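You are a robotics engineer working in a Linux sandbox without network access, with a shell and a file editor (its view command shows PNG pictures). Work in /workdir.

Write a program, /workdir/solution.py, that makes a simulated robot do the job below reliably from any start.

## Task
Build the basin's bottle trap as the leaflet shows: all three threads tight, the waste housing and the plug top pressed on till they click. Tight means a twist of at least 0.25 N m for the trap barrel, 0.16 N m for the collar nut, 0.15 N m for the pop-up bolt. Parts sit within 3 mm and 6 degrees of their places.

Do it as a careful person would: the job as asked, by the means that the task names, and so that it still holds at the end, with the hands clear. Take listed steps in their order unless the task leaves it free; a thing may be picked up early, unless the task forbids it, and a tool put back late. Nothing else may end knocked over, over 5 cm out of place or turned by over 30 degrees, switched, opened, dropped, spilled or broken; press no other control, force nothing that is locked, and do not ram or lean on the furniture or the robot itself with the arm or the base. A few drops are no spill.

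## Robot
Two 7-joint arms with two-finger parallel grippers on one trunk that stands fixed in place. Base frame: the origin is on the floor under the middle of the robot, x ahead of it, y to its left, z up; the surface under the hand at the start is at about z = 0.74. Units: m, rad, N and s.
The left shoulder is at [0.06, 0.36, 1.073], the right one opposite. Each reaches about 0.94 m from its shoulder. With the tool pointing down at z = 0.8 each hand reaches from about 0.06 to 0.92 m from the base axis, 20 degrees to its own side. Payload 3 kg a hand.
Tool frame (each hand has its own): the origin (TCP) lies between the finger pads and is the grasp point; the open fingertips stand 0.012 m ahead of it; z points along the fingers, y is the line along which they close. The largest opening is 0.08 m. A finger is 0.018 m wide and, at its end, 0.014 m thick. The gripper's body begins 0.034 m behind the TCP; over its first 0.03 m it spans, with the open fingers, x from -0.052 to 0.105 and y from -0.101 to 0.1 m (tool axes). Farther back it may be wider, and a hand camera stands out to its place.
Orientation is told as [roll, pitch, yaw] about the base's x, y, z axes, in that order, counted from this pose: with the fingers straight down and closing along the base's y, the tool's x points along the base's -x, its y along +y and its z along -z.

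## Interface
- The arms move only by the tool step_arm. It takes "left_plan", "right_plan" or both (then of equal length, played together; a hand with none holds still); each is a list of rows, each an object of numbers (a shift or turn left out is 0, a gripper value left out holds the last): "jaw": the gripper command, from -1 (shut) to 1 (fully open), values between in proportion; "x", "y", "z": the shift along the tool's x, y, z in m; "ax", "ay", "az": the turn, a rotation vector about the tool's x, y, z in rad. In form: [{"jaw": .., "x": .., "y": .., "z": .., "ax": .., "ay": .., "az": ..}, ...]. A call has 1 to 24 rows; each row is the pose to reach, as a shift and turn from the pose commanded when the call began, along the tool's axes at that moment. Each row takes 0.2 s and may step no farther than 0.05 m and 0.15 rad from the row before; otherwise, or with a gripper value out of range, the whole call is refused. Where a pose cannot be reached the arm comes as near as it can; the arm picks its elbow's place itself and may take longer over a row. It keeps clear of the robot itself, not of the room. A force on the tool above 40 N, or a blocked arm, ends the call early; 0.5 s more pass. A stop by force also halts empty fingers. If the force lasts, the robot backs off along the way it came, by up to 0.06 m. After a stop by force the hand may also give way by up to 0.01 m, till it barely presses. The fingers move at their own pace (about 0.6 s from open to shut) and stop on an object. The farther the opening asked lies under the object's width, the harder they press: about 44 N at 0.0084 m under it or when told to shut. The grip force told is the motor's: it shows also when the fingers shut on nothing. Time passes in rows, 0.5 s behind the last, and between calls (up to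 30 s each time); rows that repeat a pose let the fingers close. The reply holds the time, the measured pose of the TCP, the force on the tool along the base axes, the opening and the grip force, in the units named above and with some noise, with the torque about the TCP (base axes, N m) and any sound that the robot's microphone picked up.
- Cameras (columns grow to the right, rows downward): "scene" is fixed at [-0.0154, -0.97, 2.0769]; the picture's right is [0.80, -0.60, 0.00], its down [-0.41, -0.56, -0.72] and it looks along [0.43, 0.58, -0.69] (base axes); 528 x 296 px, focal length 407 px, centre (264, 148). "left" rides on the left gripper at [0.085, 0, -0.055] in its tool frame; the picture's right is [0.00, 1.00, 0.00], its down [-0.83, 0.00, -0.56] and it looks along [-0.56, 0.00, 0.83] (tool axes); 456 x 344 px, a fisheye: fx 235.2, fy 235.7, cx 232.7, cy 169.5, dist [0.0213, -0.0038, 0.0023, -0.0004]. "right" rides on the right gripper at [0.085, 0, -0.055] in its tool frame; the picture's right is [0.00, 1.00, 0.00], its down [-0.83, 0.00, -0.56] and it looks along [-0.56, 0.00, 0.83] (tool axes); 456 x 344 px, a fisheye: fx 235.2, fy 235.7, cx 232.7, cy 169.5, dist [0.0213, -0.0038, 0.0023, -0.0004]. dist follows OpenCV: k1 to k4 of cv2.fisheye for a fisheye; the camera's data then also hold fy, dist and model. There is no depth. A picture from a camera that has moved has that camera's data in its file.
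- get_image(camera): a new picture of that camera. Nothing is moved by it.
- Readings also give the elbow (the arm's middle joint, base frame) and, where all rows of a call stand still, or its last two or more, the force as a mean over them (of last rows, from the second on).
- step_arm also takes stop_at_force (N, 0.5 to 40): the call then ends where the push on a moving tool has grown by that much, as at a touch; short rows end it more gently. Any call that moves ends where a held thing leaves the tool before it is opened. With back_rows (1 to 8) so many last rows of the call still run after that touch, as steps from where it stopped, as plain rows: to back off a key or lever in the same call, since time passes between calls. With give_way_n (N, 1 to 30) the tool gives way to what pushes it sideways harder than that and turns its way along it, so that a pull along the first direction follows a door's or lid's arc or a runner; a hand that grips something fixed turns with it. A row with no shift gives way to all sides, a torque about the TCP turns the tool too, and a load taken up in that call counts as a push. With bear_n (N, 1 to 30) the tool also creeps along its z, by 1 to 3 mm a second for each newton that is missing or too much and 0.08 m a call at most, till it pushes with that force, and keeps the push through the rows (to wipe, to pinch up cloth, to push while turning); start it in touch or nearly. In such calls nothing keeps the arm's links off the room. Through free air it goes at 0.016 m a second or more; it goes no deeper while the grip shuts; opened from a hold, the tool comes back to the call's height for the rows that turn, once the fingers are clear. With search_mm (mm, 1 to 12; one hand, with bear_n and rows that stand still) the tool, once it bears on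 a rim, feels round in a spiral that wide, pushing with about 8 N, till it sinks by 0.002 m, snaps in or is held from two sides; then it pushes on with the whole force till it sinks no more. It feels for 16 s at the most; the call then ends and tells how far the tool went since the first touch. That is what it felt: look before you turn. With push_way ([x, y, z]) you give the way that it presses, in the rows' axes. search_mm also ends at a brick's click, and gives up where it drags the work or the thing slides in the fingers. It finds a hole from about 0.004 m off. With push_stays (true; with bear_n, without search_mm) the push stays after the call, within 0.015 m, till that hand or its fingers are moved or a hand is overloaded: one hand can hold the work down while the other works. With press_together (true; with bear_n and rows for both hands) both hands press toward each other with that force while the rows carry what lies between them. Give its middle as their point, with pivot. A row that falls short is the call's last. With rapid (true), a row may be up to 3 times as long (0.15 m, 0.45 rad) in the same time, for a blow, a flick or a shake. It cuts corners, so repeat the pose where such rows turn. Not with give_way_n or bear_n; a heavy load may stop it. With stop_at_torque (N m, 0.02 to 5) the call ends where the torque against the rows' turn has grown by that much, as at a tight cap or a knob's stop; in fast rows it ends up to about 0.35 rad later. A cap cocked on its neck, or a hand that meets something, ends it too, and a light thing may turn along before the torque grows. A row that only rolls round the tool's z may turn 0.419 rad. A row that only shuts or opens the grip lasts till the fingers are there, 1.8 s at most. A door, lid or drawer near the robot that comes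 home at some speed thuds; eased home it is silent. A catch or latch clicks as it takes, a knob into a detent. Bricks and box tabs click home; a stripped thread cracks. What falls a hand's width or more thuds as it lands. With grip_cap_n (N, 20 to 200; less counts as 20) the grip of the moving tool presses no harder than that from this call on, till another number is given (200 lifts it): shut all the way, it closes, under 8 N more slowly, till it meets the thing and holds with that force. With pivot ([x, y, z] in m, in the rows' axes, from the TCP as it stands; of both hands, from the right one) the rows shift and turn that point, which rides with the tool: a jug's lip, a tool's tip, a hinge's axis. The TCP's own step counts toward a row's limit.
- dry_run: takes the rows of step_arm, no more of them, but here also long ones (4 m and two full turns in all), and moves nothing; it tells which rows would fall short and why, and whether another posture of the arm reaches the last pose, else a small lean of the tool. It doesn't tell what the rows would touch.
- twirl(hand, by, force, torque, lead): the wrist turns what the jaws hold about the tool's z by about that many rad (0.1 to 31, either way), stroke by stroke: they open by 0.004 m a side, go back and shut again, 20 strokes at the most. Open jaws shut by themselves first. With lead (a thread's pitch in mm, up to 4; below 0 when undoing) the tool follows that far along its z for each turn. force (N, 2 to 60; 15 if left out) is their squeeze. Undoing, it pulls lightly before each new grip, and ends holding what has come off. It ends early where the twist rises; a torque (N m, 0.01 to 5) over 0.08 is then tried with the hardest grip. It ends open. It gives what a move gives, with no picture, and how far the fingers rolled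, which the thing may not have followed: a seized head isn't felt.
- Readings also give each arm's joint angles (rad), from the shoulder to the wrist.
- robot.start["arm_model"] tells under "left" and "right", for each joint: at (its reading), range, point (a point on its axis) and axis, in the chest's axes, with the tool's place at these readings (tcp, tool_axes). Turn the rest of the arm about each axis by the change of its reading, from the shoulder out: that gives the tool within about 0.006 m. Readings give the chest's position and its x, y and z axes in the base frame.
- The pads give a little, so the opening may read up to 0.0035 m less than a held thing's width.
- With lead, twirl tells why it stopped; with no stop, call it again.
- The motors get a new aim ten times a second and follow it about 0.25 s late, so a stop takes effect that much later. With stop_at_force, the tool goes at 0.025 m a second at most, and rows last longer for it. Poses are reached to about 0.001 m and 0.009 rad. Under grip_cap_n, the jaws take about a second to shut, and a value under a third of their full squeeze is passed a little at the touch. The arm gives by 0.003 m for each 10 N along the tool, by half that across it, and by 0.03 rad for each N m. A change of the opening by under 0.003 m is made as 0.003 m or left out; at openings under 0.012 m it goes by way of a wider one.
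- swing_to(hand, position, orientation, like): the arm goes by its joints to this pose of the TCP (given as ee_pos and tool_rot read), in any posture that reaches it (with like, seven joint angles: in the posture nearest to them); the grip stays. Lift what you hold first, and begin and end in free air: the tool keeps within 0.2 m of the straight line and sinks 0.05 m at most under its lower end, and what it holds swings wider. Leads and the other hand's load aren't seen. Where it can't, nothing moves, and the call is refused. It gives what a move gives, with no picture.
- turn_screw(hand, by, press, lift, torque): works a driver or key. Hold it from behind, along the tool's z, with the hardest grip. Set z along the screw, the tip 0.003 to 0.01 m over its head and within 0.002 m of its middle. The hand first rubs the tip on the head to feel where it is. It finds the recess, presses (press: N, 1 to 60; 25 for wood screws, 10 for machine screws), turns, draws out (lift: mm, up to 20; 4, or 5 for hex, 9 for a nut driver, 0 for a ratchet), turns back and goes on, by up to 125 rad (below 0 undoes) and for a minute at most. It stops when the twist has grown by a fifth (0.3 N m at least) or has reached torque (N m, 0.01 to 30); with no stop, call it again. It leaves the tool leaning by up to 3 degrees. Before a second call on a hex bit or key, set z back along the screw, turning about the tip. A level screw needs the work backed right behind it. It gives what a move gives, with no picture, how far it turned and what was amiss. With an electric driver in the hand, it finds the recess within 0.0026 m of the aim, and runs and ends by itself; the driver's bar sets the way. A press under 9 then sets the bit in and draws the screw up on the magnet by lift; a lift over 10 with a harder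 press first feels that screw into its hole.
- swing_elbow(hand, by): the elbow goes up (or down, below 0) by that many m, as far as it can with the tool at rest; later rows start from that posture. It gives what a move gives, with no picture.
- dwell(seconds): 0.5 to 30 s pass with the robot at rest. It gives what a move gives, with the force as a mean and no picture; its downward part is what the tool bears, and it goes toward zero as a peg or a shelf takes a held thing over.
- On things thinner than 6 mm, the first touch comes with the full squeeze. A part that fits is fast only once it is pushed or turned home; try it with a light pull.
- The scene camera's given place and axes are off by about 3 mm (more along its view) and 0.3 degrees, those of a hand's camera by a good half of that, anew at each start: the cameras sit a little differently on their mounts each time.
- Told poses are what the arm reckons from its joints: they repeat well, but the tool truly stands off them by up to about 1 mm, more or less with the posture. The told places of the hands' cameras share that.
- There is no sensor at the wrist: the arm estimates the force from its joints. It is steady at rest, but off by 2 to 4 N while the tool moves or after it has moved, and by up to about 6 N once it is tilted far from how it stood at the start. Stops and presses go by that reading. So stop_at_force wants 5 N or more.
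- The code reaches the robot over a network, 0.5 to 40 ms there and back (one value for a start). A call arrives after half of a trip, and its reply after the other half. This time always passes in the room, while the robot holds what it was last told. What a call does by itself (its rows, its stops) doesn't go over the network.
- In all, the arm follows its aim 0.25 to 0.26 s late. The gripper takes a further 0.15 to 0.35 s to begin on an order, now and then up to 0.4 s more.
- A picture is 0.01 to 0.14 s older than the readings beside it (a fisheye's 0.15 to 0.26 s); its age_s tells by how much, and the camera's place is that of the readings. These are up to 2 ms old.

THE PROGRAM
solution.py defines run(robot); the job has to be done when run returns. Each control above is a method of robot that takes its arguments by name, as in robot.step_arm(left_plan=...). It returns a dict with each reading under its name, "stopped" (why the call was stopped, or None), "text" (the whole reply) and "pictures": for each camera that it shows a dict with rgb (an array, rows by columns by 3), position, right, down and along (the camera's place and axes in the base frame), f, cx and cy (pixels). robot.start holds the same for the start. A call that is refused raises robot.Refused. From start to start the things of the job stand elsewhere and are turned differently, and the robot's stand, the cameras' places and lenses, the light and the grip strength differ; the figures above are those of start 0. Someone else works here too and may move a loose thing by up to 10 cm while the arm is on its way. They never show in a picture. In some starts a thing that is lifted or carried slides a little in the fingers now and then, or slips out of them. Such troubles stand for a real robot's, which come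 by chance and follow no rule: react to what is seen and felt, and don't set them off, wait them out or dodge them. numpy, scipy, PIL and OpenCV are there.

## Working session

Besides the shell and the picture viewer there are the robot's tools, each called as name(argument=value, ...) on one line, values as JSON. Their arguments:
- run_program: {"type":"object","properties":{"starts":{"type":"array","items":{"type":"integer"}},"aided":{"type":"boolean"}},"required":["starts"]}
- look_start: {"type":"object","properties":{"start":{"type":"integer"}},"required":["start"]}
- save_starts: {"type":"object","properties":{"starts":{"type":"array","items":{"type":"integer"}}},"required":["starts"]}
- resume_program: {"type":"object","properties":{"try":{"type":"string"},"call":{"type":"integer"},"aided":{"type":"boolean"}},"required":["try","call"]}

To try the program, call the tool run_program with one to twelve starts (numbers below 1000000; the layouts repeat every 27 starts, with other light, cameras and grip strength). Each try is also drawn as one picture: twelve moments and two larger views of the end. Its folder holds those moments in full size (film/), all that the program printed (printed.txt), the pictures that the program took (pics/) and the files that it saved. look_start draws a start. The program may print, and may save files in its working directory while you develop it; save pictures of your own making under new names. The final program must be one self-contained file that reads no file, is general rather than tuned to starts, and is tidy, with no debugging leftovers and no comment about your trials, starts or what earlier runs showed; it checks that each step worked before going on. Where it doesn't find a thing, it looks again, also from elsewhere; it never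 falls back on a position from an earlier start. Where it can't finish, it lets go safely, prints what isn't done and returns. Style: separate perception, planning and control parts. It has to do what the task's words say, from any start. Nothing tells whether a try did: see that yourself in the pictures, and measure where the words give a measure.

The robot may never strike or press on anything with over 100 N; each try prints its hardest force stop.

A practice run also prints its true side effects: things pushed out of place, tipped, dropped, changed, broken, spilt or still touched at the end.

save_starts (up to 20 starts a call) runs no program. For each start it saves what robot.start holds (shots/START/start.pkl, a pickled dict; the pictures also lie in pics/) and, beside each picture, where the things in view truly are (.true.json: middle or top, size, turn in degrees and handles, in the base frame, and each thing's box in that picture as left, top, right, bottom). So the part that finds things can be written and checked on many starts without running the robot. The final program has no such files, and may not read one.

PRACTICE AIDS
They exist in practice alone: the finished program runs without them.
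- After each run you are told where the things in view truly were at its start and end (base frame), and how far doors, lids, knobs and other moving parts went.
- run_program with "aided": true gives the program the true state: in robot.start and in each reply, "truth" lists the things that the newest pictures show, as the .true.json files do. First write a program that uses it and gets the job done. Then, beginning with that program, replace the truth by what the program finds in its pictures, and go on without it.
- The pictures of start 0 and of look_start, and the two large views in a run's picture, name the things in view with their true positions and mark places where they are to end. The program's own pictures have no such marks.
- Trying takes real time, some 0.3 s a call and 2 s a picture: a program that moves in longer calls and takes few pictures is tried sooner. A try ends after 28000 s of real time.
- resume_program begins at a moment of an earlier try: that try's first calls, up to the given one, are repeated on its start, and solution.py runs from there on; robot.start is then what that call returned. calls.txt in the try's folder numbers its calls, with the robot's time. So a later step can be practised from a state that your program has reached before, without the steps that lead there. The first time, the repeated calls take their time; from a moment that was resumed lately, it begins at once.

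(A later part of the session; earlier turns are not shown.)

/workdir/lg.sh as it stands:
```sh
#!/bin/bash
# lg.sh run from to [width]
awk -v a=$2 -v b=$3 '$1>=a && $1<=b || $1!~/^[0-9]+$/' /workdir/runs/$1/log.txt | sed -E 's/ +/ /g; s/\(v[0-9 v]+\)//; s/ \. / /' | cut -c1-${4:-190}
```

run_program(starts=[270,271,273,275,276,281,289,280,283,274,292,294], aided=true)

```text
start 270: the program ran to its end; ended at 1636 s after 1029 calls; force stops 0; side effects: none; picture: runs/051_start270/film.png
truly, at the start (base frame, m): hair sieve middle [0.623, 0.103, 0.777], turned -169.0 degrees; base seal middle [0.672, 0.205, 0.759], turned -90.0 degrees; dip tube middle [0.842, 0.393, 0.797], turned -134.0 degrees; tube washer middle [0.708, 0.365, 0.751], turned 75.0 degrees; waste gasket middle [0.672, -0.155, 0.76], turned -90.0 degrees; strainer flange middle [0.652, -0.299, 0.757], turned 88.0 degrees; trap barrel middle [0.788, 0.154, 0.772], turned 26.0 degrees; collar nut middle [0.64, -0.006, 0.758], turned -40.0 degrees; waste housing middle [0.824, -0.115, 0.769], turned -34.0 degrees; pop-up bolt middle [0.84, -0.322, 0.751], turned 157.0 degrees; plug top middle [0.733, -0.058, 0.758], turned -174.0 degrees; trap base middle [0.74, 0.07, 0.776], turned -90.0 degrees; grey draining board middle [0.74, 0.07, 0.755], turned -90.0 degrees
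truly, at the end (base frame, m): base seal middle [0.74, 0.069, 0.792], turned -176.0 degrees; dip tube middle [0.74, 0.07, 0.859], turned 75.0 degrees; waste gasket middle [0.741, 0.069, 0.933], turned -125.0 degrees; strainer flange middle [0.741, 0.069, 0.931], turned 81.0 degrees; trap barrel middle [0.738, 0.053, 0.831], turned -100.0 degrees; collar nut middle [0.741, 0.07, 0.867], turned -158.0 degrees; waste housing middle [0.74, 0.07, 0.913], turned -54.0 degrees; pop-up bolt middle [0.74, 0.07, 0.941], turned -71.0 degrees; plug top middle [0.74, 0.07, 0.971], turned 86.0 degrees
[156] While fitting the barrel: something is in the fingers' way
[184] While fitting the barrel: something is in the fingers' way
[330] While fitting the barrel: stopped in row 6 (left hand): the held thing left the tool; the commanded pose is now the measured one
[374] The barrel is tight with a twist of 0.47 N m
[560] The nut is tight with a twist of 0.34 N m
[681] While fitting the flange: stopped in row 22 (right hand): the held thing left the tool; the commanded pose is now the measured one
[795] While fitting the bolt: the right arm fell short of its aim
[962] The bolt is tight with a twist of 0.23 N m
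[1029] The trap is built

start 271: the program ran to its end; ended at 1820 s after 1149 calls; force stops 0; side effects: none; picture: runs/051_start271/film.png
truly, at the start (base frame, m): hair sieve middle [0.774, 0.078, 0.777], turned 88.0 degrees; base seal middle [0.672, 0.105, 0.759], turned -90.0 degrees; dip tube middle [0.688, 0.297, 0.797], turned -105.0 degrees; tube washer middle [0.848, 0.179, 0.751], turned -153.0 degrees; waste gasket middle [0.672, -0.255, 0.76], turned -90.0 degrees; strainer flange middle [0.769, -0.223, 0.757], turned -112.0 degrees; trap barrel middle [0.752, 0.177, 0.772], turned -91.0 degrees; collar nut middle [0.812, -0.118, 0.758], turned 125.0 degrees; waste housing middle [0.618, 0.001, 0.769], turned -108.0 degrees; pop-up bolt middle [0.734, -0.12, 0.759], turned 15.0 degrees; plug top middle [0.804, -0.411, 0.755], turned 15.0 degrees; trap base middle [0.74, -0.03, 0.776], turned -90.0 degrees; grey draining board middle [0.74, -0.03, 0.755], turned -90.0 degrees
truly, at the end (base frame, m): base seal middle [0.74, -0.029, 0.792], turned 174.0 degrees; dip tube middle [0.74, -0.029, 0.859], turned -96.0 degrees; tube washer middle [0.74, -0.022, 0.905], turned -148.0 degrees; waste gasket middle [0.672, -0.255, 0.76], turned -90.0 degrees; strainer flange middle [0.769, -0.223, 0.757], turned -112.0 degrees; trap barrel middle [0.757, -0.025, 0.831], turned 16.0 degrees; collar nut middle [0.812, -0.118, 0.758], turned 124.0 degrees; waste housing middle [0.618, 0.001, 0.769], turned -109.0 degrees; pop-up bolt middle [0.739, -0.119, 0.759], turned 14.0 degrees; plug top middle [0.804, -0.412, 0.755], turned 16.0 degrees
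[242] The barrel is tight with a twist of 0.34 N m
[394] While fitting the washer: the washer does not go down to its seat
[461] While fitting the washer: the washer does not go down to its seat
[529] While fitting the washer: the washer does not go down to its seat
[595] While fitting the washer: the washer does not go down to its seat
[663] While fitting the washer: the washer does not go down to its seat
[732] While fitting the washer: the washer does not go down to its seat
[803] While fitting the washer: the washer does not go down to its seat
[871] While fitting the washer: the washer does not go down to its seat
[938] While fitting the washer: the washer does not go down to its seat
[1008] While fitting the washer: the washer does not go down to its seat
[1065] While fitting the washer: the washer does not sit right on the trap
[1144] While fitting the washer: the washer does not go down to its seat
[1144] Stopping: gave up fitting the washer
[1149] Not done: washer, nut, housing, gasket, flange, bolt, plug

start 273: the program ran to its end; ended at 1348 s after 902 calls; force stops 0; side effects: none; picture: runs/051_start273/film.png
truly, at the start (base frame, m): hair sieve middle [0.63, 0.068, 0.777], turned 12.0 degrees; base seal middle [0.672, 0.205, 0.759], turned -90.0 degrees; dip tube middle [0.837, 0.353, 0.797], turned -118.0 degrees; tube washer middle [0.712, 0.263, 0.751], turned -17.0 degrees; waste gasket middle [0.672, -0.155, 0.76], turned -90.0 degrees; strainer flange middle [0.754, -0.098, 0.757], turned 95.0 degrees; trap barrel middle [0.818, 0.174, 0.772], turned -21.0 degrees; collar nut middle [0.814, -0.185, 0.758], turned -60.0 degrees; waste housing middle [0.819, 0.081, 0.769], turned -92.0 degrees; pop-up bolt middle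 [0.623, -0.294, 0.759], turned 65.0 degrees; plug top middle [0.79, -0.272, 0.758], turned 103.0 degrees; trap base middle [0.74, 0.07, 0.776], turned -90.0 degrees; grey draining board middle [0.74, 0.07, 0.755], turned -90.0 degrees
truly, at the end (base frame, m): base seal middle [0.741, 0.069, 0.792], turned -171.0 degrees; dip tube middle [0.741, 0.069, 0.859], turned 140.0 degrees; waste gasket middle [0.74, 0.069, 0.933], turned -118.0 degrees; strainer flange middle [0.741, 0.068, 0.931], turned 129.0 degrees; trap barrel middle [0.735, 0.053, 0.831], turned -108.0 degrees; collar nut middle [0.741, 0.07, 0.867], turned -78.0 degrees; waste housing middle [0.741, 0.069, 0.913], turned -118.0 degrees; pop-up bolt middle [0.741, 0.069, 0.941], turned -85.0 degrees; plug top middle [0.741, 0.069, 0.971], turned 142.0 degrees
[290] The barrel is tight with a twist of 0.41 N m
[514] The nut is tight with a twist of 0.22 N m
[799] The bolt is tight with a twist of 0.24 N m
[902] The trap is built

start 275: the program ran to its end; ended at 1303 s after 879 calls; force stops 0; side effects: none; picture: runs/051_start275/film.png
truly, at the start (base frame, m): hair sieve middle [0.83, -0.01, 0.777], turned -53.0 degrees; base seal middle [0.672, 0.105, 0.759], turned -90.0 degrees; dip tube middle [0.76, 0.171, 0.797], turned -178.0 degrees; tube washer middle [0.843, 0.23, 0.751], turned 159.0 degrees; waste gasket middle [0.672, -0.255, 0.76], turned -90.0 degrees; strainer flange middle [0.804, -0.334, 0.757], turned -164.0 degrees; trap barrel middle [0.634, 0.254, 0.772], turned 113.0 degrees; collar nut middle [0.672, -0.165, 0.758], turned -90.0 degrees; waste housing middle [0.792, -0.13, 0.769], turned 118.0 degrees; pop-up bolt middle [0.738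, -0.258, 0.759], turned 30.0 degrees; plug top middle [0.633, -0.082, 0.758], turned 86.0 degrees; trap base middle [0.74, -0.03, 0.776], turned -90.0 degrees; grey draining board middle [0.74, -0.03, 0.755], turned -90.0 degrees
truly, at the end (base frame, m): base seal middle [0.74, -0.029, 0.792], turned -64.0 degrees; dip tube middle [0.74, -0.029, 0.859], turned 122.0 degrees; waste gasket middle [0.74, -0.028, 0.933], turned -111.0 degrees; strainer flange middle [0.74, -0.029, 0.931], turned 171.0 degrees; trap barrel middle [0.738, -0.012, 0.831], turned 97.0 degrees; collar nut middle [0.74, -0.029, 0.867], turned -100.0 degrees; waste housing middle [0.74, -0.029, 0.913], turned 94.0 degrees; pop-up bolt middle [0.74, -0.029, 0.941], turned 91.0 degrees; plug top middle [0.74, -0.029, 0.971], turned 90.0 degrees
[303] The barrel is tight with a twist of 0.59 N m
[532] The nut is tight with a twist of 0.47 N m
[816] The bolt is tight with a twist of 0.26 N m
[879] The trap is built

start 276: the program ran to its end; ended at 1377 s after 909 calls; force stops 0; side effects: none; picture: runs/051_start276/film.png
truly, at the start (base frame, m): hair sieve middle [0.867, 0.201, 0.777], turned 169.0 degrees; base seal middle [0.672, 0.105, 0.759], turned -90.0 degrees; dip tube middle [0.719, 0.224, 0.797], turned -17.0 degrees; tube washer middle [0.613, -0.002, 0.751], turned 123.0 degrees; waste gasket middle [0.672, -0.255, 0.76], turned -90.0 degrees; strainer flange middle [0.802, -0.255, 0.757], turned -90.0 degrees; trap barrel middle [0.648, 0.322, 0.772], turned -1.0 degrees; collar nut middle [0.695, -0.163, 0.758], turned -132.0 degrees; waste housing middle [0.615, -0.082, 0.769], turned 79.0 degrees; pop-up bolt middle [0.817, -0.422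, 0.751], turned -153.0 degrees; plug top middle [0.772, -0.409, 0.756], turned -102.0 degrees; trap base middle [0.74, -0.03, 0.776], turned -90.0 degrees; grey draining board middle [0.74, -0.03, 0.755], turned -90.0 degrees
truly, at the end (base frame, m): base seal middle [0.741, -0.031, 0.792], turned 75.0 degrees; dip tube middle [0.74, -0.031, 0.859], turned 153.0 degrees; waste gasket middle [0.741, -0.031, 0.933], turned -116.0 degrees; strainer flange middle [0.74, -0.031, 0.931], turned -117.0 degrees; trap barrel middle [0.733, -0.015, 0.831], turned 114.0 degrees; collar nut middle [0.741, -0.031, 0.867], turned 72.0 degrees; waste housing middle [0.74, -0.031, 0.913], turned 54.0 degrees; pop-up bolt middle [0.74, -0.031, 0.941], turned -73.0 degrees; plug top middle [0.74, -0.031, 0.971], turned -73.0 degrees
[321] The barrel is tight with a twist of 0.33 N m
[540] The nut is tight with a twist of 0.38 N m
[833] The bolt is tight with a twist of 0.20 N m
[873] While fitting the plug: the right arm fell short of its aim
[909] The trap is built

start 281: the program ran to its end; ended at 1466 s after 984 calls; force stops 0; side effects: none; picture: runs/051_start281/film.png
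truly, at the start (base frame, m): hair sieve middle [0.747, 0.27, 0.777], turned 23.0 degrees; base seal middle [0.672, 0.105, 0.759], turned -90.0 degrees; dip tube middle [0.765, 0.402, 0.756], turned 179.0 degrees; tube washer middle [0.766, 0.171, 0.751], turned 87.0 degrees; waste gasket middle [0.672, -0.255, 0.76], turned -90.0 degrees; strainer flange middle [0.779, -0.261, 0.757], turned 62.0 degrees; trap barrel middle [0.877, 0.276, 0.77], turned 36.0 degrees; collar nut middle [0.641, -0.009, 0.758], turned 72.0 degrees; waste housing middle [0.751, -0.163, 0.769], turned -109.0 degrees; pop-up bolt middle [0.678, -0.149, 0.759], turned 106.0 degrees; plug top middle [0.815, -0.36, 0.758], turned -166.0 degrees; trap base middle [0.74, -0.03, 0.776], turned -90.0 degrees; grey draining board middle [0.74, -0.03, 0.755], turned -90.0 degrees
truly, at the end (base frame, m): base seal middle [0.74, -0.031, 0.792], turned -38.0 degrees; dip tube middle [0.739, -0.031, 0.859], turned 86.0 degrees; waste gasket middle [0.739, -0.03, 0.933], turned -110.0 degrees; strainer flange middle [0.739, -0.03, 0.931], turned 52.0 degrees; trap barrel middle [0.735, -0.014, 0.831], turned 105.0 degrees; collar nut middle [0.74, -0.03, 0.867], turned 118.0 degrees; waste housing middle [0.739, -0.031, 0.913], turned -132.0 degrees; pop-up bolt middle [0.739, -0.031, 0.941], turned -56.0 degrees; plug top middle [0.739, -0.031, 0.971], turned -160.0 degrees
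[122] While fitting the barrel: no hand has room there
[167] While fitting the barrel: something is in the fingers' way
[335] The barrel is tight with a twist of 0.35 N m
[361] While fitting the tube: stopped in row 6 (left hand): the held thing left the tool; the commanded pose is now the measured one
[599] The nut is tight with a twist of 0.23 N m
[886] The bolt is tight with a twist of 0.21 N m
[910] While fitting the plug: stopped in row 13 (right hand): the held thing left the tool; the commanded pose is now the measured one
[984] The trap is built

start 289: the program ran to its end; ended at 1591 s after 1012 calls; force stops 0; side effects: none; picture: runs/051_start289/film.png
truly, at the start (base frame, m): hair sieve middle [0.675, -0.004, 0.777], turned -121.0 degrees; base seal middle [0.722, 0.205, 0.759], turned -90.0 degrees; dip tube middle [0.905, 0.265, 0.797], turned -159.0 degrees; tube washer middle [0.862, 0.42, 0.751], turned 21.0 degrees; waste gasket middle [0.722, -0.155, 0.76], turned -90.0 degrees; strainer flange middle [0.794, -0.136, 0.757], turned 2.0 degrees; trap barrel middle [0.717, 0.31, 0.772], turned -173.0 degrees; collar nut middle [0.752, -0.017, 0.758], turned 148.0 degrees; waste housing middle [0.67, 0.096, 0.769], turned 105.0 degrees; pop-up bolt middle [0.86, -0.155, 0.759], turned 58.0 degrees; plug top middle [0.851, -0.294, 0.758], turned -123.0 degrees; trap base middle [0.79, 0.07, 0.776], turned -90.0 degrees
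truly, at the end (base frame, m): base seal middle [0.791, 0.07, 0.792], turned 33.0 degrees; dip tube middle [0.791, 0.07, 0.859], turned -43.0 degrees; waste gasket middle [0.792, 0.069, 0.933], turned -119.0 degrees; strainer flange middle [0.791, 0.07, 0.931], turned -20.0 degrees; trap barrel middle [0.783, 0.055, 0.831], turned -119.0 degrees; collar nut middle [0.791, 0.07, 0.867], turned -116.0 degrees; waste housing middle [0.791, 0.07, 0.913], turned 83.0 degrees; pop-up bolt middle [0.791, 0.07, 0.941], turned -164.0 degrees; plug top middle [0.791, 0.07, 0.971], turned -37.0 degrees
[284] The barrel is tight with a twist of 0.36 N m
[365] While fitting the nut: the nut is not where it was
[563] The nut is tight with a twist of 0.35 N m
[879] While fitting the bolt: the bolt does not sit right on the trap
[935] The bolt is tight with a twist of 0.20 N m
[1012] The trap is built

start 280: the program ran to its end; ended at 1401 s after 925 calls; force stops 0; side effects: none; picture: runs/051_start280/film.png
truly, at the start (base frame, m): hair sieve middle [0.636, 0.022, 0.777], turned -179.0 degrees; base seal middle [0.672, 0.105, 0.759], turned -90.0 degrees; dip tube middle [0.806, 0.067, 0.797], turned -88.0 degrees; tube washer middle [0.837, 0.336, 0.751], turned -126.0 degrees; waste gasket middle [0.672, -0.255, 0.76], turned -90.0 degrees; strainer flange middle [0.823, -0.225, 0.757], turned -114.0 degrees; trap barrel middle [0.838, 0.203, 0.772], turned -169.0 degrees; collar nut middle [0.602, -0.144, 0.756], turned -90.0 degrees; waste housing middle [0.746, -0.139, 0.769], turned -73.0 degrees; pop-up bolt middle [0.721, -0.392, 0.759], turned 69.0 degrees; plug top middle [0.829, -0.412, 0.755], turned -179.0 degrees; trap base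 middle [0.74, -0.03, 0.776], turned -90.0 degrees; grey draining board middle [0.74, -0.03, 0.755], turned -90.0 degrees
truly, at the end (base frame, m): base seal middle [0.74, -0.029, 0.792], turned -106.0 degrees; dip tube middle [0.739, -0.029, 0.859], turned -143.0 degrees; waste gasket middle [0.739, -0.028, 0.933], turned -156.0 degrees; strainer flange middle [0.739, -0.028, 0.931], turned -142.0 degrees; trap barrel middle [0.735, -0.013, 0.831], turned 104.0 degrees; collar nut middle [0.739, -0.029, 0.867], turned -122.0 degrees; waste housing middle [0.739, -0.029, 0.913], turned -99.0 degrees; pop-up bolt middle [0.739, -0.029, 0.941], turned -37.0 degrees; plug top middle [0.739, -0.029, 0.971], turned -134.0 degrees
[297] The barrel is tight with a twist of 0.35 N m
[518] The nut is tight with a twist of 0.27 N m
[615] While fitting the gasket: the gasket does not sit right on the trap
[856] The bolt is tight with a twist of 0.20 N m
[925] The trap is built

start 283: the program ran to its end; ended at 1341 s after 857 calls; force stops 0; side effects: none; picture: runs/051_start283/film.png
truly, at the start (base frame, m): hair sieve middle [0.769, 0.139, 0.777], turned 150.0 degrees; base seal middle [0.672, 0.105, 0.759], turned -90.0 degrees; dip tube middle [0.761, 0.253, 0.797], turned 14.0 degrees; tube washer middle [0.815, -0.049, 0.751], turned 123.0 degrees; waste gasket middle [0.672, -0.255, 0.76], turned -90.0 degrees; strainer flange middle [0.821, -0.273, 0.757], turned -4.0 degrees; trap barrel middle [0.618, 0.03, 0.77], turned 167.0 degrees; collar nut middle [0.633, -0.121, 0.758], turned -132.0 degrees; waste housing middle [0.728, -0.142, 0.769], turned 138.0 degrees; pop-up bolt middle [0.734, -0.28, 0.759], turned 123.0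 degrees; plug top middle [0.812, -0.379, 0.758], turned 116.0 degrees; trap base middle [0.74, -0.03, 0.776], turned -90.0 degrees; grey draining board middle [0.74, -0.03, 0.755], turned -90.0 degrees
truly, at the end (base frame, m): base seal middle [0.741, -0.03, 0.792], turned -87.0 degrees; dip tube middle [0.74, -0.03, 0.859], turned 87.0 degrees; waste gasket middle [0.74, -0.031, 0.933], turned -117.0 degrees; strainer flange middle [0.74, -0.03, 0.931], turned -33.0 degrees; trap barrel middle [0.738, -0.013, 0.831], turned 99.0 degrees; collar nut middle [0.741, -0.03, 0.867], turned -21.0 degrees; waste housing middle [0.74, -0.03, 0.913], turned 110.0 degrees; pop-up bolt middle [0.74, -0.03, 0.941], turned 115.0 degrees; plug top middle [0.74, -0.03, 0.971], turned 111.0 degrees
[258] The barrel is tight with a twist of 0.42 N m
[475] The nut is tight with a twist of 0.37 N m
[787] The bolt is tight with a twist of 0.21 N m
[857] The trap is built

start 274: the program ran to its end; ended at 1325 s after 864 calls; force stops 0; side effects: none; picture: runs/051_start274/film.png
truly, at the start (base frame, m): hair sieve middle [0.729, 0.323, 0.777], turned -135.0 degrees; base seal middle [0.672, 0.105, 0.759], turned -90.0 degrees; dip tube middle [0.726, 0.04, 0.797], turned -122.0 degrees; tube washer middle [0.864, 0.28, 0.751], turned 57.0 degrees; waste gasket middle [0.672, -0.255, 0.76], turned -90.0 degrees; strainer flange middle [0.794, -0.293, 0.757], turned 2.0 degrees; trap barrel middle [0.758, 0.206, 0.772], turned 98.0 degrees; collar nut middle [0.725, -0.156, 0.758], turned 46.0 degrees; waste housing middle [0.802, 0.053, 0.769], turned 167.0 degrees; pop-up bolt middle [0.889, -0.323, 0.751], turned -120.0 degrees; plug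 top middle [0.749, -0.388, 0.758], turned -79.0 degrees; trap base middle [0.74, -0.03, 0.776], turned -90.0 degrees; grey draining board middle [0.74, -0.03, 0.755], turned -90.0 degrees
truly, at the end (base frame, m): base seal middle [0.74, -0.03, 0.792], turned 5.0 degrees; dip tube middle [0.74, -0.03, 0.859], turned -50.0 degrees; waste gasket middle [0.739, -0.03, 0.933], turned -114.0 degrees; strainer flange middle [0.74, -0.029, 0.931], turned -26.0 degrees; trap barrel middle [0.733, -0.014, 0.831], turned 114.0 degrees; collar nut middle [0.74, -0.029, 0.867], turned 172.0 degrees; waste housing middle [0.74, -0.03, 0.913], turned 140.0 degrees; pop-up bolt middle [0.74, -0.03, 0.941], turned -42.0 degrees; plug top middle [0.74, -0.03, 0.971], turned -72.0 degrees
[261] The barrel is tight with a twist of 0.45 N m
[485] The nut is tight with a twist of 0.21 N m
[803] The bolt is tight with a twist of 0.20 N m
[864] The trap is built

start 292: the program ran to its end; ended at 1459 s after 921 calls; force stops 0; side effects: none; picture: runs/051_start292/film.png
truly, at the start (base frame, m): hair sieve middle [0.811, 0.258, 0.777], turned -66.0 degrees; base seal middle [0.672, 0.205, 0.759], turned -90.0 degrees; dip tube middle [0.84, 0.4, 0.797], turned 31.0 degrees; tube washer middle [0.813, 0.023, 0.751], turned 139.0 degrees; waste gasket middle [0.672, -0.155, 0.76], turned -90.0 degrees; strainer flange middle [0.634, 0.035, 0.757], turned 124.0 degrees; trap barrel middle [0.682, 0.381, 0.772], turned -7.0 degrees; collar nut middle [0.731, -0.239, 0.758], turned 123.0 degrees; waste housing middle [0.818, -0.207, 0.769], turned -80.0 degrees; pop-up bolt middle [0.739, -0.064, 0.759], turned 151.0 degrees; plug top middle [0.824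, -0.308, 0.756], turned -137.0 degrees; trap base middle [0.74, 0.07, 0.776], turned -90.0 degrees; grey draining board middle [0.74, 0.07, 0.755], turned -90.0 degrees
truly, at the end (base frame, m): base seal middle [0.74, 0.07, 0.792], turned -173.0 degrees; dip tube middle [0.741, 0.071, 0.859], turned 30.0 degrees; waste gasket middle [0.741, 0.071, 0.933], turned -119.0 degrees; strainer flange middle [0.741, 0.071, 0.931], turned 97.0 degrees; trap barrel middle [0.736, 0.054, 0.831], turned -106.0 degrees; collar nut middle [0.741, 0.07, 0.867], turned 179.0 degrees; waste housing middle [0.741, 0.071, 0.913], turned -62.0 degrees; pop-up bolt middle [0.741, 0.071, 0.941], turned -171.0 degrees; plug top middle [0.741, 0.071, 0.971], turned -43.0 degrees
[218] While fitting the barrel: the barrel does not sit right on the trap
[359] The barrel is tight with a twist of 0.54 N m
[568] The nut is tight with a twist of 0.40 N m
[845] The bolt is tight with a twist of 0.21 N m
[921] The trap is built

start 294: the program ran to its end; ended at 1260 s after 988 calls; force stops 0; side effects: none; picture: runs/051_start294/film.png
truly, at the start (base frame, m): hair sieve middle [0.653, 0.021, 0.777], turned -165.0 degrees; base seal middle [0.672, 0.205, 0.759], turned -90.0 degrees; dip tube middle [0.65, 0.389, 0.797], turned 136.0 degrees; tube washer middle [0.873, 0.384, 0.75], turned 124.0 degrees; waste gasket middle [0.672, -0.155, 0.76], turned -90.0 degrees; strainer flange middle [0.806, -0.19, 0.757], turned 93.0 degrees; trap barrel middle [0.813, 0.27, 0.772], turned -177.0 degrees; collar nut middle [0.62, 0.131, 0.758], turned 159.0 degrees; waste housing middle [0.817, 0.082, 0.769], turned -88.0 degrees; pop-up bolt middle [0.855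, -0.257, 0.759], turned 145.0 degrees; plug top middle [0.761, -0.299, 0.758], turned -30.0 degrees; trap base middle [0.74, 0.07, 0.776], turned -90.0 degrees
truly, at the end (base frame, m): base seal middle [0.74, 0.069, 0.792], turned -94.0 degrees; dip tube middle [0.741, 0.07, 0.859], turned 106.0 degrees; tube washer middle [0.139, 0.103, 0.049], turned -123.0 degrees; waste gasket middle [0.672, -0.155, 0.76], turned -90.0 degrees; strainer flange middle [0.806, -0.19, 0.757], turned 93.0 degrees; trap barrel middle [0.727, 0.081, 0.831], turned 140.0 degrees; collar nut middle [0.62, 0.131, 0.758], turned 159.0 degrees; waste housing middle [0.726, 0.278, 0.769], turned -89.0 degrees; pop-up bolt middle [0.851, -0.253, 0.759], turned 135.0 degrees; plug top middle [0.761, -0.299, 0.758], turned -30.0 degrees
[286] The barrel is tight with a twist of 0.37 N m
[419] While fitting the washer: the left arm fell short of its aim
[421] While fitting the washer: the left arm fell short of its aim
[484] While fitting the washer: the washer is not to be seen
[540] While fitting the washer: the washer is not to be seen
[595] While fitting the washer: the washer is not to be seen
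[651] While fitting the washer: the washer is not to be seen
[706] While fitting the washer: the washer is not to be seen
[762] While fitting the washer: the washer is not to be seen
[817] While fitting the washer: the washer is not to be seen
[873] While fitting the washer: the washer is not to be seen
[928] While fitting the washer: the washer is not to be seen
[984] While fitting the washer: the washer is not to be seen
[984] Stopping: gave up fitting the washer
[988] Not done: washer, nut, housing, gasket, flange, bolt, plug
```

```bash
cd /workdir; ./lg.sh 051_start271 280 395 200 | grep -v 'travel\|_leave\|look_at\|swing' | tail -75
```

```text
 283 475 fit_on_trap tube  -> (0.6727 <739.4 -29.0 809.8 t0.1 x-0>) mid[0.7393, -0.029, 0.8588] TRUTH [0.74, -0.03, 0.859] t0 y-106.0 
 283 475 ===== washer real921 cpu102
 283 475 inspect washer
 283 475 to_trap washer -> Carry(1.7 left G<9.1 -14.6 15.6 t170.0 x-150>w0.0048) 
 287 480 refit washer <846.0 179.1 749.2 t4.1 x164>  -> (0.6593 <847.1 179.9 747.9 t0.0 x164>) mid[0.8471, 0.1799, 0.7513] TRUTH [0.848, 0.179, 0.751] t0 y-153.0 
 290 482 refit washer <847.1 179.9 747.9 t0.0 x164>  -> (0.7148 <847.2 179.7 748.0 t0.0 x164>) mid[0.8472, 0.1797, 0.7514] TRUTH [0.848, 0.179, 0.751] t0 y-153.0 
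 290 482 take left washer G<9.1 -14.6 15.6 t170.0 x-150>w0.0048
 293 488 feel left <842.6 196.3 763.6 t170.0 x14> -> 0.0005811 at<842.4 196.8 763.4 t170.0 x14> F[0.2, -1.0, -2.4] 
 295 490 grip left 0.0048 20 -> None w0.0048 f21.1 
 297 492 fit_held washer <-2.2 17.2 15.5 t170.0 x-150>  -> (0.2534 <-2.3 17.1 15.3 t170.2 x-150>) d[-0.0001, -0.0001, -0.0001] a0.003 mid[0.8472, 0.1794, 0.782] TRUTH [0.848, 0.18, 0.788] t20 y-155.0 
 297 492 hold_as left <-2.3 17.1 15.3 t170.2 x-150>
 297 492 put_on left washer [24]
 303 499 fit_held washer <-2.3 17.1 15.3 t170.2 x-150>  -> (0.3154 <-2.3 16.8 15.3 t170.1 x-150>) d[-0.0, -0.0003, 0.0] a0.001 mid[0.7396, -0.0288, 0.9339] TRUTH [0.741, -0.028, 0.94] t19 y-154.0 
 303 499 hold_as left <-2.3 16.8 15.3 t170.1 x-150>
 303 499 fit_slid washer <-2.3 17.1 15.3 t170.2 x-150>  -> (0.3904 <-8.5 17.3 11.1 t130.1 x-138>) d[-0.0061, 0.0002, -0.0042] a0.699 mid[0.7353, -0.0305, 0.9362] TRUTH [0.741, -0.028, 0.94] t19 y-154.
 309 507 fit_slid washer <-2.3 17.1 15.3 t170.2 x-150>  -> (0.39 <-3.4 16.5 12.2 t165.8 x-149>) d[-0.001, -0.0006, -0.0031] a0.076 mid[0.7382, -0.0289, 0.9368] TRUTH [0.741, -0.028, 0.94] t19 y-154.0 
 309 507 fit_held washer <-2.3 17.1 15.3 t170.2 x-150>  -> (0.2629 <-2.4 16.8 15.6 t170.4 x-150>) d[-0.0001, -0.0003, 0.0002] a0.003 mid[0.7395, -0.0289, 0.9336] TRUTH [0.741, -0.028, 0.94] t19 y-154.
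 309 507 hold_as left <-3.4 16.5 12.2 t165.8 x-149>
 309 507 aim_at tube  ((washer <737.7 -28.8 931.2 t4.6 x119>) (washer <738.0 -28.9 933.4 t4.3 x165>)) -> True <739.0 -28.9 809.9 t0.2 x-0>TRUTH [0.74, -0.03, 0.859] t0 y-106.0 
 309 507 hook_over left <735.2 -12.6 921.8 t165.8 x15> <739.2 -28.6 909.2 t0.0 x165>
 311 510 feel left <736.2 -16.5 938.2 t162.7 x13> -> 0.000588 at<736.2 -16.1 937.7 t162.4 x12> F[-0.5, 0.1, -1.3] 
 313 512 feel left <736.2 -16.5 928.2 t162.7 x13> 0.003 -> 0.0005787 at<736.0 -16.9 928.5 t162.8 x12> F[0.1, -0.3, -1.5] 
 313 512 sink left <736.2 -16.5 928.2 t162.7 x13> 0.01 0 -> 0.0003433 
 314 513 feel left <735.7 -14.7 927.2 t162.7 x13> 0.002 -> 0.0001802 at<735.9 -14.8 927.2 t162.8 x12> F[0.3, -0.4, -1.7] 
 315 514 feel left <735.5 -13.6 923.8 t165.0 x14> 0.002 -> 0.001042 at<735.7 -13.8 924.8 t164.8 x14> F[-0.9, -0.7, -1.2] 
 317 517 feel left <735.5 -13.6 917.8 t165.0 x14> 0.002 -> 0.004046 at<734.4 -13.7 921.7 t164.9 x14> F[1.0, -0.3, 5.5] 
 317 517 let_go left 0.0125
 325 531 fit_on_trap washer  -> (0.3729 <739.4 -26.8 902.3 t0.1 x0>) mid[0.7394, -0.0268, 0.9057] TRUTH [0.74, -0.027, 0.905] t33 y-159.0 
 325 531 press_on washer 8 ()
 329 536 aim_at washer  -> False <739.4 -26.8 902.3 t0.1 x0>TRUTH [0.74, -0.027, 0.905] t33 y-159.0 
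 329 536 press left <739.4 -26.8 921.1 t180.0 x-120> 8 False
 333 542 feel left <739.4 -26.8 909.1 t180.0 x-120> 0.003 -> 0.01588 at<740.0 -27.4 925.0 t179.8 x-120> F[1.6, -0.9, 1.2] 
 334 543 push left 0.0025 -> None z0.9245 F[1.5, -0.9, 4.7] 
 335 544 push left 0.0025 -> None z0.9246 F[1.7, -0.8, 7.8] 
 336 546 push left -0.007 -> None z0.9266 F[1.5, -0.5, 0.1] 
 343 558 fit_on_trap washer  -> (0.5164 <738.9 -26.8 899.6 t29.7 x-3>) mid[0.7393, -0.0252, 0.9026] TRUTH [0.741, -0.027, 0.906] t31 y-158.0 
 343 558 unhook washer
 347 563 aim_at tube  -> True <739.1 -29.5 809.9 t0.1 x-0>TRUTH [0.74, -0.03, 0.859] t0 y-105.0 
 349 568 feel left <739.4 -29.3 932.8 t180.0 x-15> -> 0.000334 at<739.7 -29.2 932.7 t179.7 x-15> F[-0.8, -1.0, -0.1] 
 350 569 feel left <739.4 -29.3 922.8 t180.0 x-15> 0.003 -> 0.0002941 at<739.6 -29.2 922.6 t179.7 x-15> F[-0.6, -1.6, 0.4] 
 350 569 sink left <739.4 -29.3 922.8 t180.0 x-15> 0.01 0 -> -0.0001884 
 351 570 push left 0.0015 -> None z0.9219 F[-0.5, -0.9, 0.4] 
 353 573 push left -0.0015 -> None z0.9228 F[-0.2, -0.9, -0.1] 
 360 585 fit_on_trap washer  -> (0.6706 <739.3 -28.0 902.1 t32.1 x-2>) mid[0.7399, -0.0263, 0.905] TRUTH [0.74, -0.027, 0.905] t33 y-158.0 
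 360 585 unhook washer
 364 592 aim_at tube  -> True <738.6 -29.8 809.9 t0.1 x-0>TRUTH [0.739, -0.03, 0.859] t0 y-106.0 
 366 596 feel left <738.8 -29.7 932.8 t180.0 x165> -> 0.0003444 at<738.9 -30.0 932.6 t179.9 x165> F[1.4, -1.5, -0.5] 
 367 598 feel left <738.8 -29.7 922.8 t180.0 x165> 0.003 -> 0.0007978 at<739.0 -30.3 923.3 t179.9 x165> F[1.4, -0.7, -0.4] 
 367 598 sink left <738.8 -29.7 922.8 t180.0 x165> 0.01 0 -> 0.0005169 
 368 599 push left 0.0015 -> None z0.9212 F[1.5, -0.9, 0.1] 
 370 601 push left -0.0015 -> None z0.9236 F[1.6, -1.3, 0.7] 
 376 610 fit_on_trap washer  -> (0.6531 <738.9 -28.1 901.8 t31.7 x-1>) mid[0.7396, -0.0264, 0.9047] TRUTH [0.74, -0.027, 0.905] t33 y-158.0 
 376 610 unhook washer
 380 616 aim_at tube  -> True <738.8 -29.6 809.9 t0.1 x-0>TRUTH [0.739, -0.03, 0.859] t0 y-106.0 
 382 620 feel left <739.0 -29.7 932.8 t180.0 x-15> -> 0.0005696 at<738.9 -29.4 932.3 t179.9 x-15> F[0.7, -1.8, 1.1] 
 384 622 feel left <739.0 -29.7 922.8 t180.0 x-15> 0.003 -> 0.000295 at<739.2 -29.6 923.0 t179.6 x-15> F[1.0, -1.7, 1.4] 
 384 622 sink left <739.0 -29.7 922.8 t180.0 x-15> 0.01 0 -> 0.0002158 
 385 624 push left 0.0015 -> None z0.9221 F[1.3, -1.7, 1.4] 
 387 626 push left -0.0015 -> None z0.9233 F[1.6, -1.8, 1.0] 
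 394 638 fit_on_trap washer  -> (0.6583 <739.4 -27.8 902.3 t31.2 x-3>) mid[0.7399, -0.0261, 0.9052] TRUTH [0.74, -0.027, 0.905] t33 y-157.0 
 394 638 PRINT While fitting the washer: the washer does not go down to its seat
 394 638 recover
 394 638 ===== washer real1100 cpu112
 394 638 unhook washer
```

```bash
cd /workdir; ./lg.sh 051_start294 345 425 220 | grep -v '_leave\|look_at\|swing' | tail -60
```

```text
 347 542 set_down left [96]
 347 542 travel left <657.6 292.7 794.2 t137.8 x31>
 351 551 feel left <657.6 292.7 758.2 t137.8 x31> 0.003 -> 0.006042 at<657.4 292.6 764.2 t137.8 x31> F[-0.8, -1.6, -2.4] 
 351 551 let_go left 0.0125
 354 554 refit washer <650.0 308.6 747.9 t0.1 x-165>  -> (0.7658 <649.5 309.0 747.9 t0.0 x-165>) mid[0.6495, 0.309, 0.7513] TRUTH [0.649, 0.309, 0.751] t0 y143.0 
 354 554 inspect washer
 354 554 to_trap washer -> Carry(0.0 left G<-4.5 -16.6 15.8 t180.0 x-15>w0.0048) 
 354 554 travel left <649.4 326.2 863.7 t180.0 x-180> 0.0152 (washer)
 358 562 refit washer <649.5 309.0 747.9 t0.0 x-165>  -> (0.7756 <648.9 308.6 747.9 t0.0 x-165>) mid[0.6489, 0.3086, 0.7513] TRUTH [0.649, 0.309, 0.751] t0 y143.0 
 358 562 travel left <649.4 326.2 813.7 t180.0 x-180> 0.0152 (washer)
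 361 564 refit washer <648.9 308.6 747.9 t0.0 x-165>  -> (0.7824 <649.2 308.5 747.9 t0.0 x-165>) mid[0.6492, 0.3085, 0.7513] TRUTH [0.649, 0.309, 0.751] t0 y143.0 
 361 564 take left washer G<-4.5 -16.6 15.8 t180.0 x-15>w0.0048
 365 570 feel left <649.0 325.7 763.7 t180.0 x-180> -> 0.0004873 at<648.6 325.7 763.5 t179.8 x-180> F[0.1, -0.7, 1.4] 
 367 573 grip left 0.0048 20 -> None w0.0047 f21.9 
 369 575 fit_held washer <-0.0 -17.2 15.8 t180.0 x-15>  -> (0.08263 <0.0 -17.3 15.8 t180.0 x-15>) d[0.0, -0.0001, 0.0] a0.000 mid[0.649, 0.3086, 0.7805] TRUTH [0.65, 0.309, 0.785] t15 y145.0 
 369 575 put_on left washer [24]
 369 575 travel left <728.3 80.9 945.9 t180.0 x-134>
 372 579 travel left <740.6 86.1 945.9 t180.0 x180>
 375 582 fit_held washer <-0.0 -17.2 15.8 t180.0 x-15>  -> (0.1054 <0.0 -17.3 15.8 t179.9 x-15>) d[0.0, -0.0001, 0.0] a0.002 mid[0.7409, 0.0696, 0.9336] TRUTH [0.742, 0.07, 0.938] t14 y144.0 
 375 582 fit_slid washer <-0.0 -17.2 15.8 t180.0 x-15>  -> (0.3394 <-7.8 -17.0 21.3 t165.5 x-15>) d[-0.0078, 0.0002, 0.0055] a0.253 mid[0.7495, 0.07, 0.928] TRUTH [0.742, 0.07, 0.938] t14 y144.0 
 375 582 travel right <668.4 -2.8 954.9 t90.0 x45> 0.08
 383 596 fit_slid washer <-0.0 -17.2 15.8 t180.0 x-15>  -> (0.2916 <-2.9 -17.5 12.5 t173.6 x-15>) d[-0.0029, -0.0003, -0.0033] a0.111 mid[0.7442, 0.0694, 0.9369] TRUTH [0.742, 0.07, 0.938] t13 y144.0 
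 383 596 fit_held washer <-0.0 -17.2 15.8 t180.0 x-15>  -> (0.141 <-0.2 -17.0 15.5 t179.9 x-15>) d[-0.0002, 0.0002, -0.0003] a0.002 mid[0.7411, 0.0699, 0.9339] TRUTH [0.742, 0.07, 0.938] t13 y144.0 
 383 596 hold_as left <-2.9 -17.5 12.5 t173.6 x-15>
 383 596 aim_at tube  ((washer <741.9 69.2 933.0 t6.2 x-119>) (washer <743.8 69.4 933.5 t6.1 x-165>)) -> True <739.8 69.3 809.9 t0.4 x0>TRUTH [0.741, 0.069, 0.859] t0 y106.0 
 383 596 hook_over left <736.1 86.6 920.9 t173.6 x180> <740.5 69.0 908.8 t0.0 x-165>
 385 599 feel left <737.1 82.8 937.2 t169.7 x179> -> 0.001066 at<737.6 83.2 936.4 t169.9 x179> F[-0.6, -3.1, 0.4] 
 387 601 feel left <737.1 82.8 927.2 t169.7 x179> 0.003 -> 0.0003211 at<737.3 83.0 927.1 t169.6 x179> F[-0.3, -1.9, -0.2] 
 387 601 sink left <737.1 82.8 927.2 t169.7 x179> 0.01 0 -> -0.0001494 
 388 602 feel left <736.6 84.6 926.2 t169.7 x179> 0.002 -> 0.0003996 at<736.4 84.3 926.1 t169.7 x179> F[0.6, -2.0, 0.1] 
 389 603 feel left <736.4 85.6 922.9 t173.1 x180> 0.002 -> 0.0009546 at<736.1 86.2 923.6 t172.9 x180> F[0.4, -0.2, -0.2] 
 391 606 feel left <736.4 85.6 916.9 t173.1 x180> 0.002 -> 0.00623 at<736.6 86.0 923.1 t173.1 x179> F[1.5, -0.9, -0.8] 
 391 606 let_go left 0.0125
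 394 610 travel left <737.3 57.2 926.6 t180.0 x75> 0.08
 398 615 fit_on_trap washer  -> (0.69 <738.7 69.0 902.8 t31.1 x2>) mid[0.7369, 0.069, 0.9057] TRUTH [0.737, 0.069, 0.906] t33 y138.0 
 398 615 unhook washer
 398 615 travel left <740.5 69.0 972.8 t180.0 x90> 0.0345 (base sieve seal barrel tube washer)
 402 621 aim_at tube  -> True <739.8 69.5 809.9 t0.4 x0>TRUTH [0.741, 0.069, 0.859] t0 y106.0 
 404 625 feel left <740.5 69.3 932.8 t180.0 x90> -> 0.0003463 at<740.4 69.0 932.9 t179.7 x90> F[0.9, -1.8, -0.2] 
 405 627 feel left <740.5 69.3 922.8 t180.0 x90> 0.003 -> 0.0004674 at<740.6 69.0 923.1 t179.8 x90> F[-0.5, -0.3, 2.5] 
 405 627 sink left <740.5 69.3 922.8 t180.0 x90> 0.01 0 -> 0.0003292 
 406 628 push left 0.0015 -> None z0.9218 F[-0.3, -0.6, 2.4] 
 408 630 push left -0.0015 -> None z0.9228 F[0.6, -0.7, 1.7] 
 410 632 travel left <752.4 72.5 926.6 t180.0 x-165> 0.08
 414 638 fit_on_trap washer  -> (0.3619 <738.8 71.2 873.1 t0.0 x-0>) mid[0.7388, 0.0712, 0.8765] TRUTH [0.725, 0.07, 0.896] t78 y109.0 
 414 638 press_on washer 8 ()
 414 638 travel left <738.8 71.2 941.9 t180.0 x150> 0.0345 (base sieve seal barrel tube washer)
 418 644 aim_at washer  -> False <738.8 71.2 873.1 t0.0 x-0>TRUTH [0.725, 0.07, 0.896] t78 y109.0 
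 418 644 press left <738.8 71.2 891.9 t180.0 x150> 8 False
 419 646 TEXT heard: thud
 419 646 PRINT While fitting the washer: the left arm fell short of its aim
 419 646 recover
 419 646 let_go left 0.034 0.04
 420 647 TEXT heard: thud
 421 649 TEXT heard: thud
 421 649 PRINT While fitting the washer: the left arm fell short of its aim
 421 649 recover
 421 649 relocate washer [0.7388, 0.0712, 0.8765]
 421 649 travel left <751.2 63.1 926.6 t180.0 x150> 0.08
 425 651 travel left <746.7 79.9 926.6 t180.0 x-120> 0.08
```

```bash
cd /workdir; for r in runs/051_start*; do echo == $r; grep -E 'take (left|right) washer|grip (left|right) 0.0048|fit_held washer|unhook washer|press_on washer|fit_on_trap washer|hook_over' $r/log.txt | sed -E 's/ +/ /g; s/\(v[0-9 v]+\)//' | awk '/take/{print $1,$3,$4,$6,$7,$8,$9,$10} /grip/{print "   ",$(NF-1),$NF} /fit_held/{print "    held",$11,$(NF-2),$(NF-1)} /fit_on_trap/{print "    trap",$6,$10,"truth",$(NF-2),$(NF-1)} /unhook|press_on|hook_over/{print "   ",$3}' | head -14 | tr '\n' ';' | sed 's/  */ /g'; echo; done
```

```text
== runs/051_start270
421 take left G<-0.0 -17.2 15.8 t180.0 x-0>w0.0048; w0.0042 f20.1; held (0.6277 0.782] t0; held (0.6379 0.934] t0; hook_over; trap -> 867.7 truth 0.87] t0;
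== runs/051_start271
290 take left G<9.1 -14.6 15.6 t170.0 x-150>w0.0048; w0.0048 f21.1; held (0.2534 0.788] t20; held (0.3154 0.94] t19; held (0.2629 0.94] t19; hook_over; trap -> 902.3 truth 0.905] t33; press_on; trap -> 899.6 truth 0.906] t31; unhook; trap -> 902.1 truth 0.905] t33; unhook; trap -> 901.8 truth 0.905] t33; unhook;
== runs/051_start273
336 take left G<16.6 4.5 15.8 t180.0 x105>w0.0048; w0.0043 f19.1; held (0.6485 0.781] t0; held (0.5756 0.934] t0; hook_over; trap -> 867.1 truth 0.87] t0;
== runs/051_start274
311 take left G<-12.3 -12.0 15.8 t175.0 x135>w0.0048; w0.0043 f19.4; held (0.5709 0.781] t0; held (0.5443 0.933] t0; hook_over; trap -> 866.2 truth 0.87] t0;
== runs/051_start275
352 take left G<-16.6 4.5 15.8 t180.0 x-105>w0.0048; w0.0046 f19.8; held (0.5011 0.782] t3; held (0.5374 0.935] t3; hook_over; trap -> 866.5 truth 0.87] t0;
== runs/051_start276
380 take right G<14.9 8.6 15.8 t180.0 x-60>w0.0048; w0.0046 f20.3; held (0.579 0.781] t1; held (0.5983 0.934] t1; hook_over; trap -> 866.2 truth 0.87] t0;
== runs/051_start280
347 take left G<-14.9 8.6 15.8 t180.0 x60>w0.0048; w0.0043 f22.3; held (0.6282 0.781] t1; held (0.596 0.934] t1; hook_over; trap -> 867.0 truth 0.87] t0;
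== runs/051_start281
417 take left G<4.5 16.6 15.8 t180.0 x-15>w0.0048; w0.0044 f20.5; held (0.41 0.782] t5; held (0.4323 0.933] t5; held (0.5414 0.933] t5; hook_over; trap -> 865.8 truth 0.87] t0;
== runs/051_start283
56 take right G<3.9 -16.7 15.6 t170.0 x-165>w0.0048; w0.0053 f22.0; held (0.02514 0.79] t28;311 take right G<8.6 14.9 15.8 t180.0 x-30>w0.0048; w0.0043 f22.4; held (0.6439 0.782] t0; held (0.5941 0.934] t0; hook_over; trap -> 867.0 truth 0.87] t0;
== runs/051_start289
331 take left G<-16.6 4.5 15.8 t180.0 x-105>w0.0048; w0.0042 f22.0; held (0.5128 0.781] t0; held (0.5542 0.933] t0; hook_over; trap -> 867.2 truth 0.87] t0;
== runs/051_start292
60 take left G<-0.8 -17.2 15.4 t165.0 x-0>w0.0048; w0.0049 f19.0; held (0.4407 0.784] t7;404 take left G<0.0 17.2 15.8 t180.0 x180>w0.0048; w0.0046 f19.4; held (0.5903 0.781] t1; held (0.5724 0.933] t1; hook_over; trap -> 867.1 truth 0.87] t0;
== runs/051_start294
340 take left G<-2.5 17.1 16.4 t138.0 x-165>w0.0048; w0.0025 f21.7; held (0.6679 0.78] t20;361 take left G<-4.5 -16.6 15.8 t180.0 x-15>w0.0048; w0.0047 f21.9; held (0.08263 0.785] t15; held (0.1054 0.938] t14; held (0.141 0.938] t13; hook_over; trap -> 902.8 truth 0.906] t33; unhook; trap -> 873.1 truth 0.896] t78; press_on; trap -> 867.2 truth mid[0.7418, 0.0699,;
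```

```bash
cd /workdir; grep -n '"washer": (' tmp/src_040/20_shapes.py; for r in runs/04[0-9]_start*; do echo -n "$r: "; grep -E 'take (left|right) washer|grip (left|right) 0.0048|fit_held washer|unhook washer|press_on washer|fit_on_trap washer|hook_over' $r/log.txt | sed -E 's/ +/ /g; s/\(v[0-9 v]+\)//' | awk '/take/{print "\n   ",$8,$9; h=0; t=0} /grip/{print "   ",$(NF-1)} /fit_held/{if(!h++)print "    held",$11,$(NF-1)} /fit_on_trap/{if(!t++)print "    trap",$(NF-2),$(NF-1)}' | tr '\n' ' ' | sed 's/  */ /g' | cut -c1-700; echo; done
```

```text
57:    "base": (0, 90), "seal": (0,), "sieve": (0, 90), "washer": (0,), "gasket": (0,), "bolt": (90,),
97:    "tube": (0.032, 0.074), "washer": (0.0048, 0.0025), "nut": (0.050, 0.0105), "housing": (0.056, 0.018),
runs/040_start10: 
runs/040_start13:  14.9 t170.0 w0.0044 held (0.5924 t1 14.5 t180.0 w0.0048 held (0.6264 t0 trap 0.906] t24 14.5 t180.0 w0.0048 held (0.4842 t25 trap 0.905] t33 16.4 t148.0 

runs/040_start15:  15.4 t165.0 w0.0046 held (0.2049 t1 trap 0.905] t21 14.5 t180.0 trap 0.905] t20 14.5 t180.0 w0.0056 held (0.03081 t1 trap 0.87] t0 

runs/040_start17:  16.4 t148.0 w0.0034 held (0.5835 t5 14.5 t180.0 w0.0044 held (0.6409 t0 trap 0.905] t24 14.5 t180.0 w0.0047 held (0.523 t26 trap 0.87] t0 

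runs/040_start2:  14.9 t170.0 w0.0047 held (0.4714 t1 14.5 t180.0 w0.0043 held (0.4656 t0 trap 0.87] t0 

runs/040_start20:  14.5 t180.0 w0.0042 held (0.5134 t0 trap 0.87] t0 

runs/040_start22:  15.4 t165.0 w0.0048 held (0.1225 t12 14.5 t180.0 w0.0048 held (0.5588 t0 trap 0.87] t0 

runs/040_start24:  16.4 t148.0 w0.003 held (0.6482 t21 14.5 t180.0 w0.0049 held (0.605 t0 trap 0.87] t0 

runs/040_start25:  14.5 t180.0 w0.0042 held (0.5651 t0 trap 0.906] t30 14.5 t180.0 w0.0045 held (0.3437 t32 14.5 t180.0 w0.0045 held (0.5839 t0 trap 0.87] t0 

runs/040_start26:  14.5 t180.0 w0.0042 held (0.6147 t1 trap 0.87] t0 

runs/040_start4:  14.5 t175.0 w0.0042 held (0.5845 t0 trap 0.904] t17 

runs/040_start8:  16.4 t148.0 w0.0026 held (0.6688 t21 14.5 t180.0 w0.0048 held (0.597 t0 trap 0.87] t0 

runs/041_start25:  14.5 t180.0 w0.0042 held (0.543 t0 

runs/042_start25: 
runs/043_start25:  13.5 t180.0 held (0 t0 trap 0.751] t0 13.5 t180.0 held (0 t0 trap 0.751] t0 13.5 t180.0 held (0 t0 trap 0.751] t0 

runs/044_start25:  13.5 t180.0 held (0 t0 trap 0.751] t0 

runs/045_start25:  15.8 t180.0 w0.0042 held (0.5876 t0 

runs/046_start25: 
runs/047_start25: 
runs/048_start25:  15.8 t180.0 w0.0042 held (0.5277 t1 trap 0.87] t0 

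runs/049_start25:  trap 0.905] t19 
```

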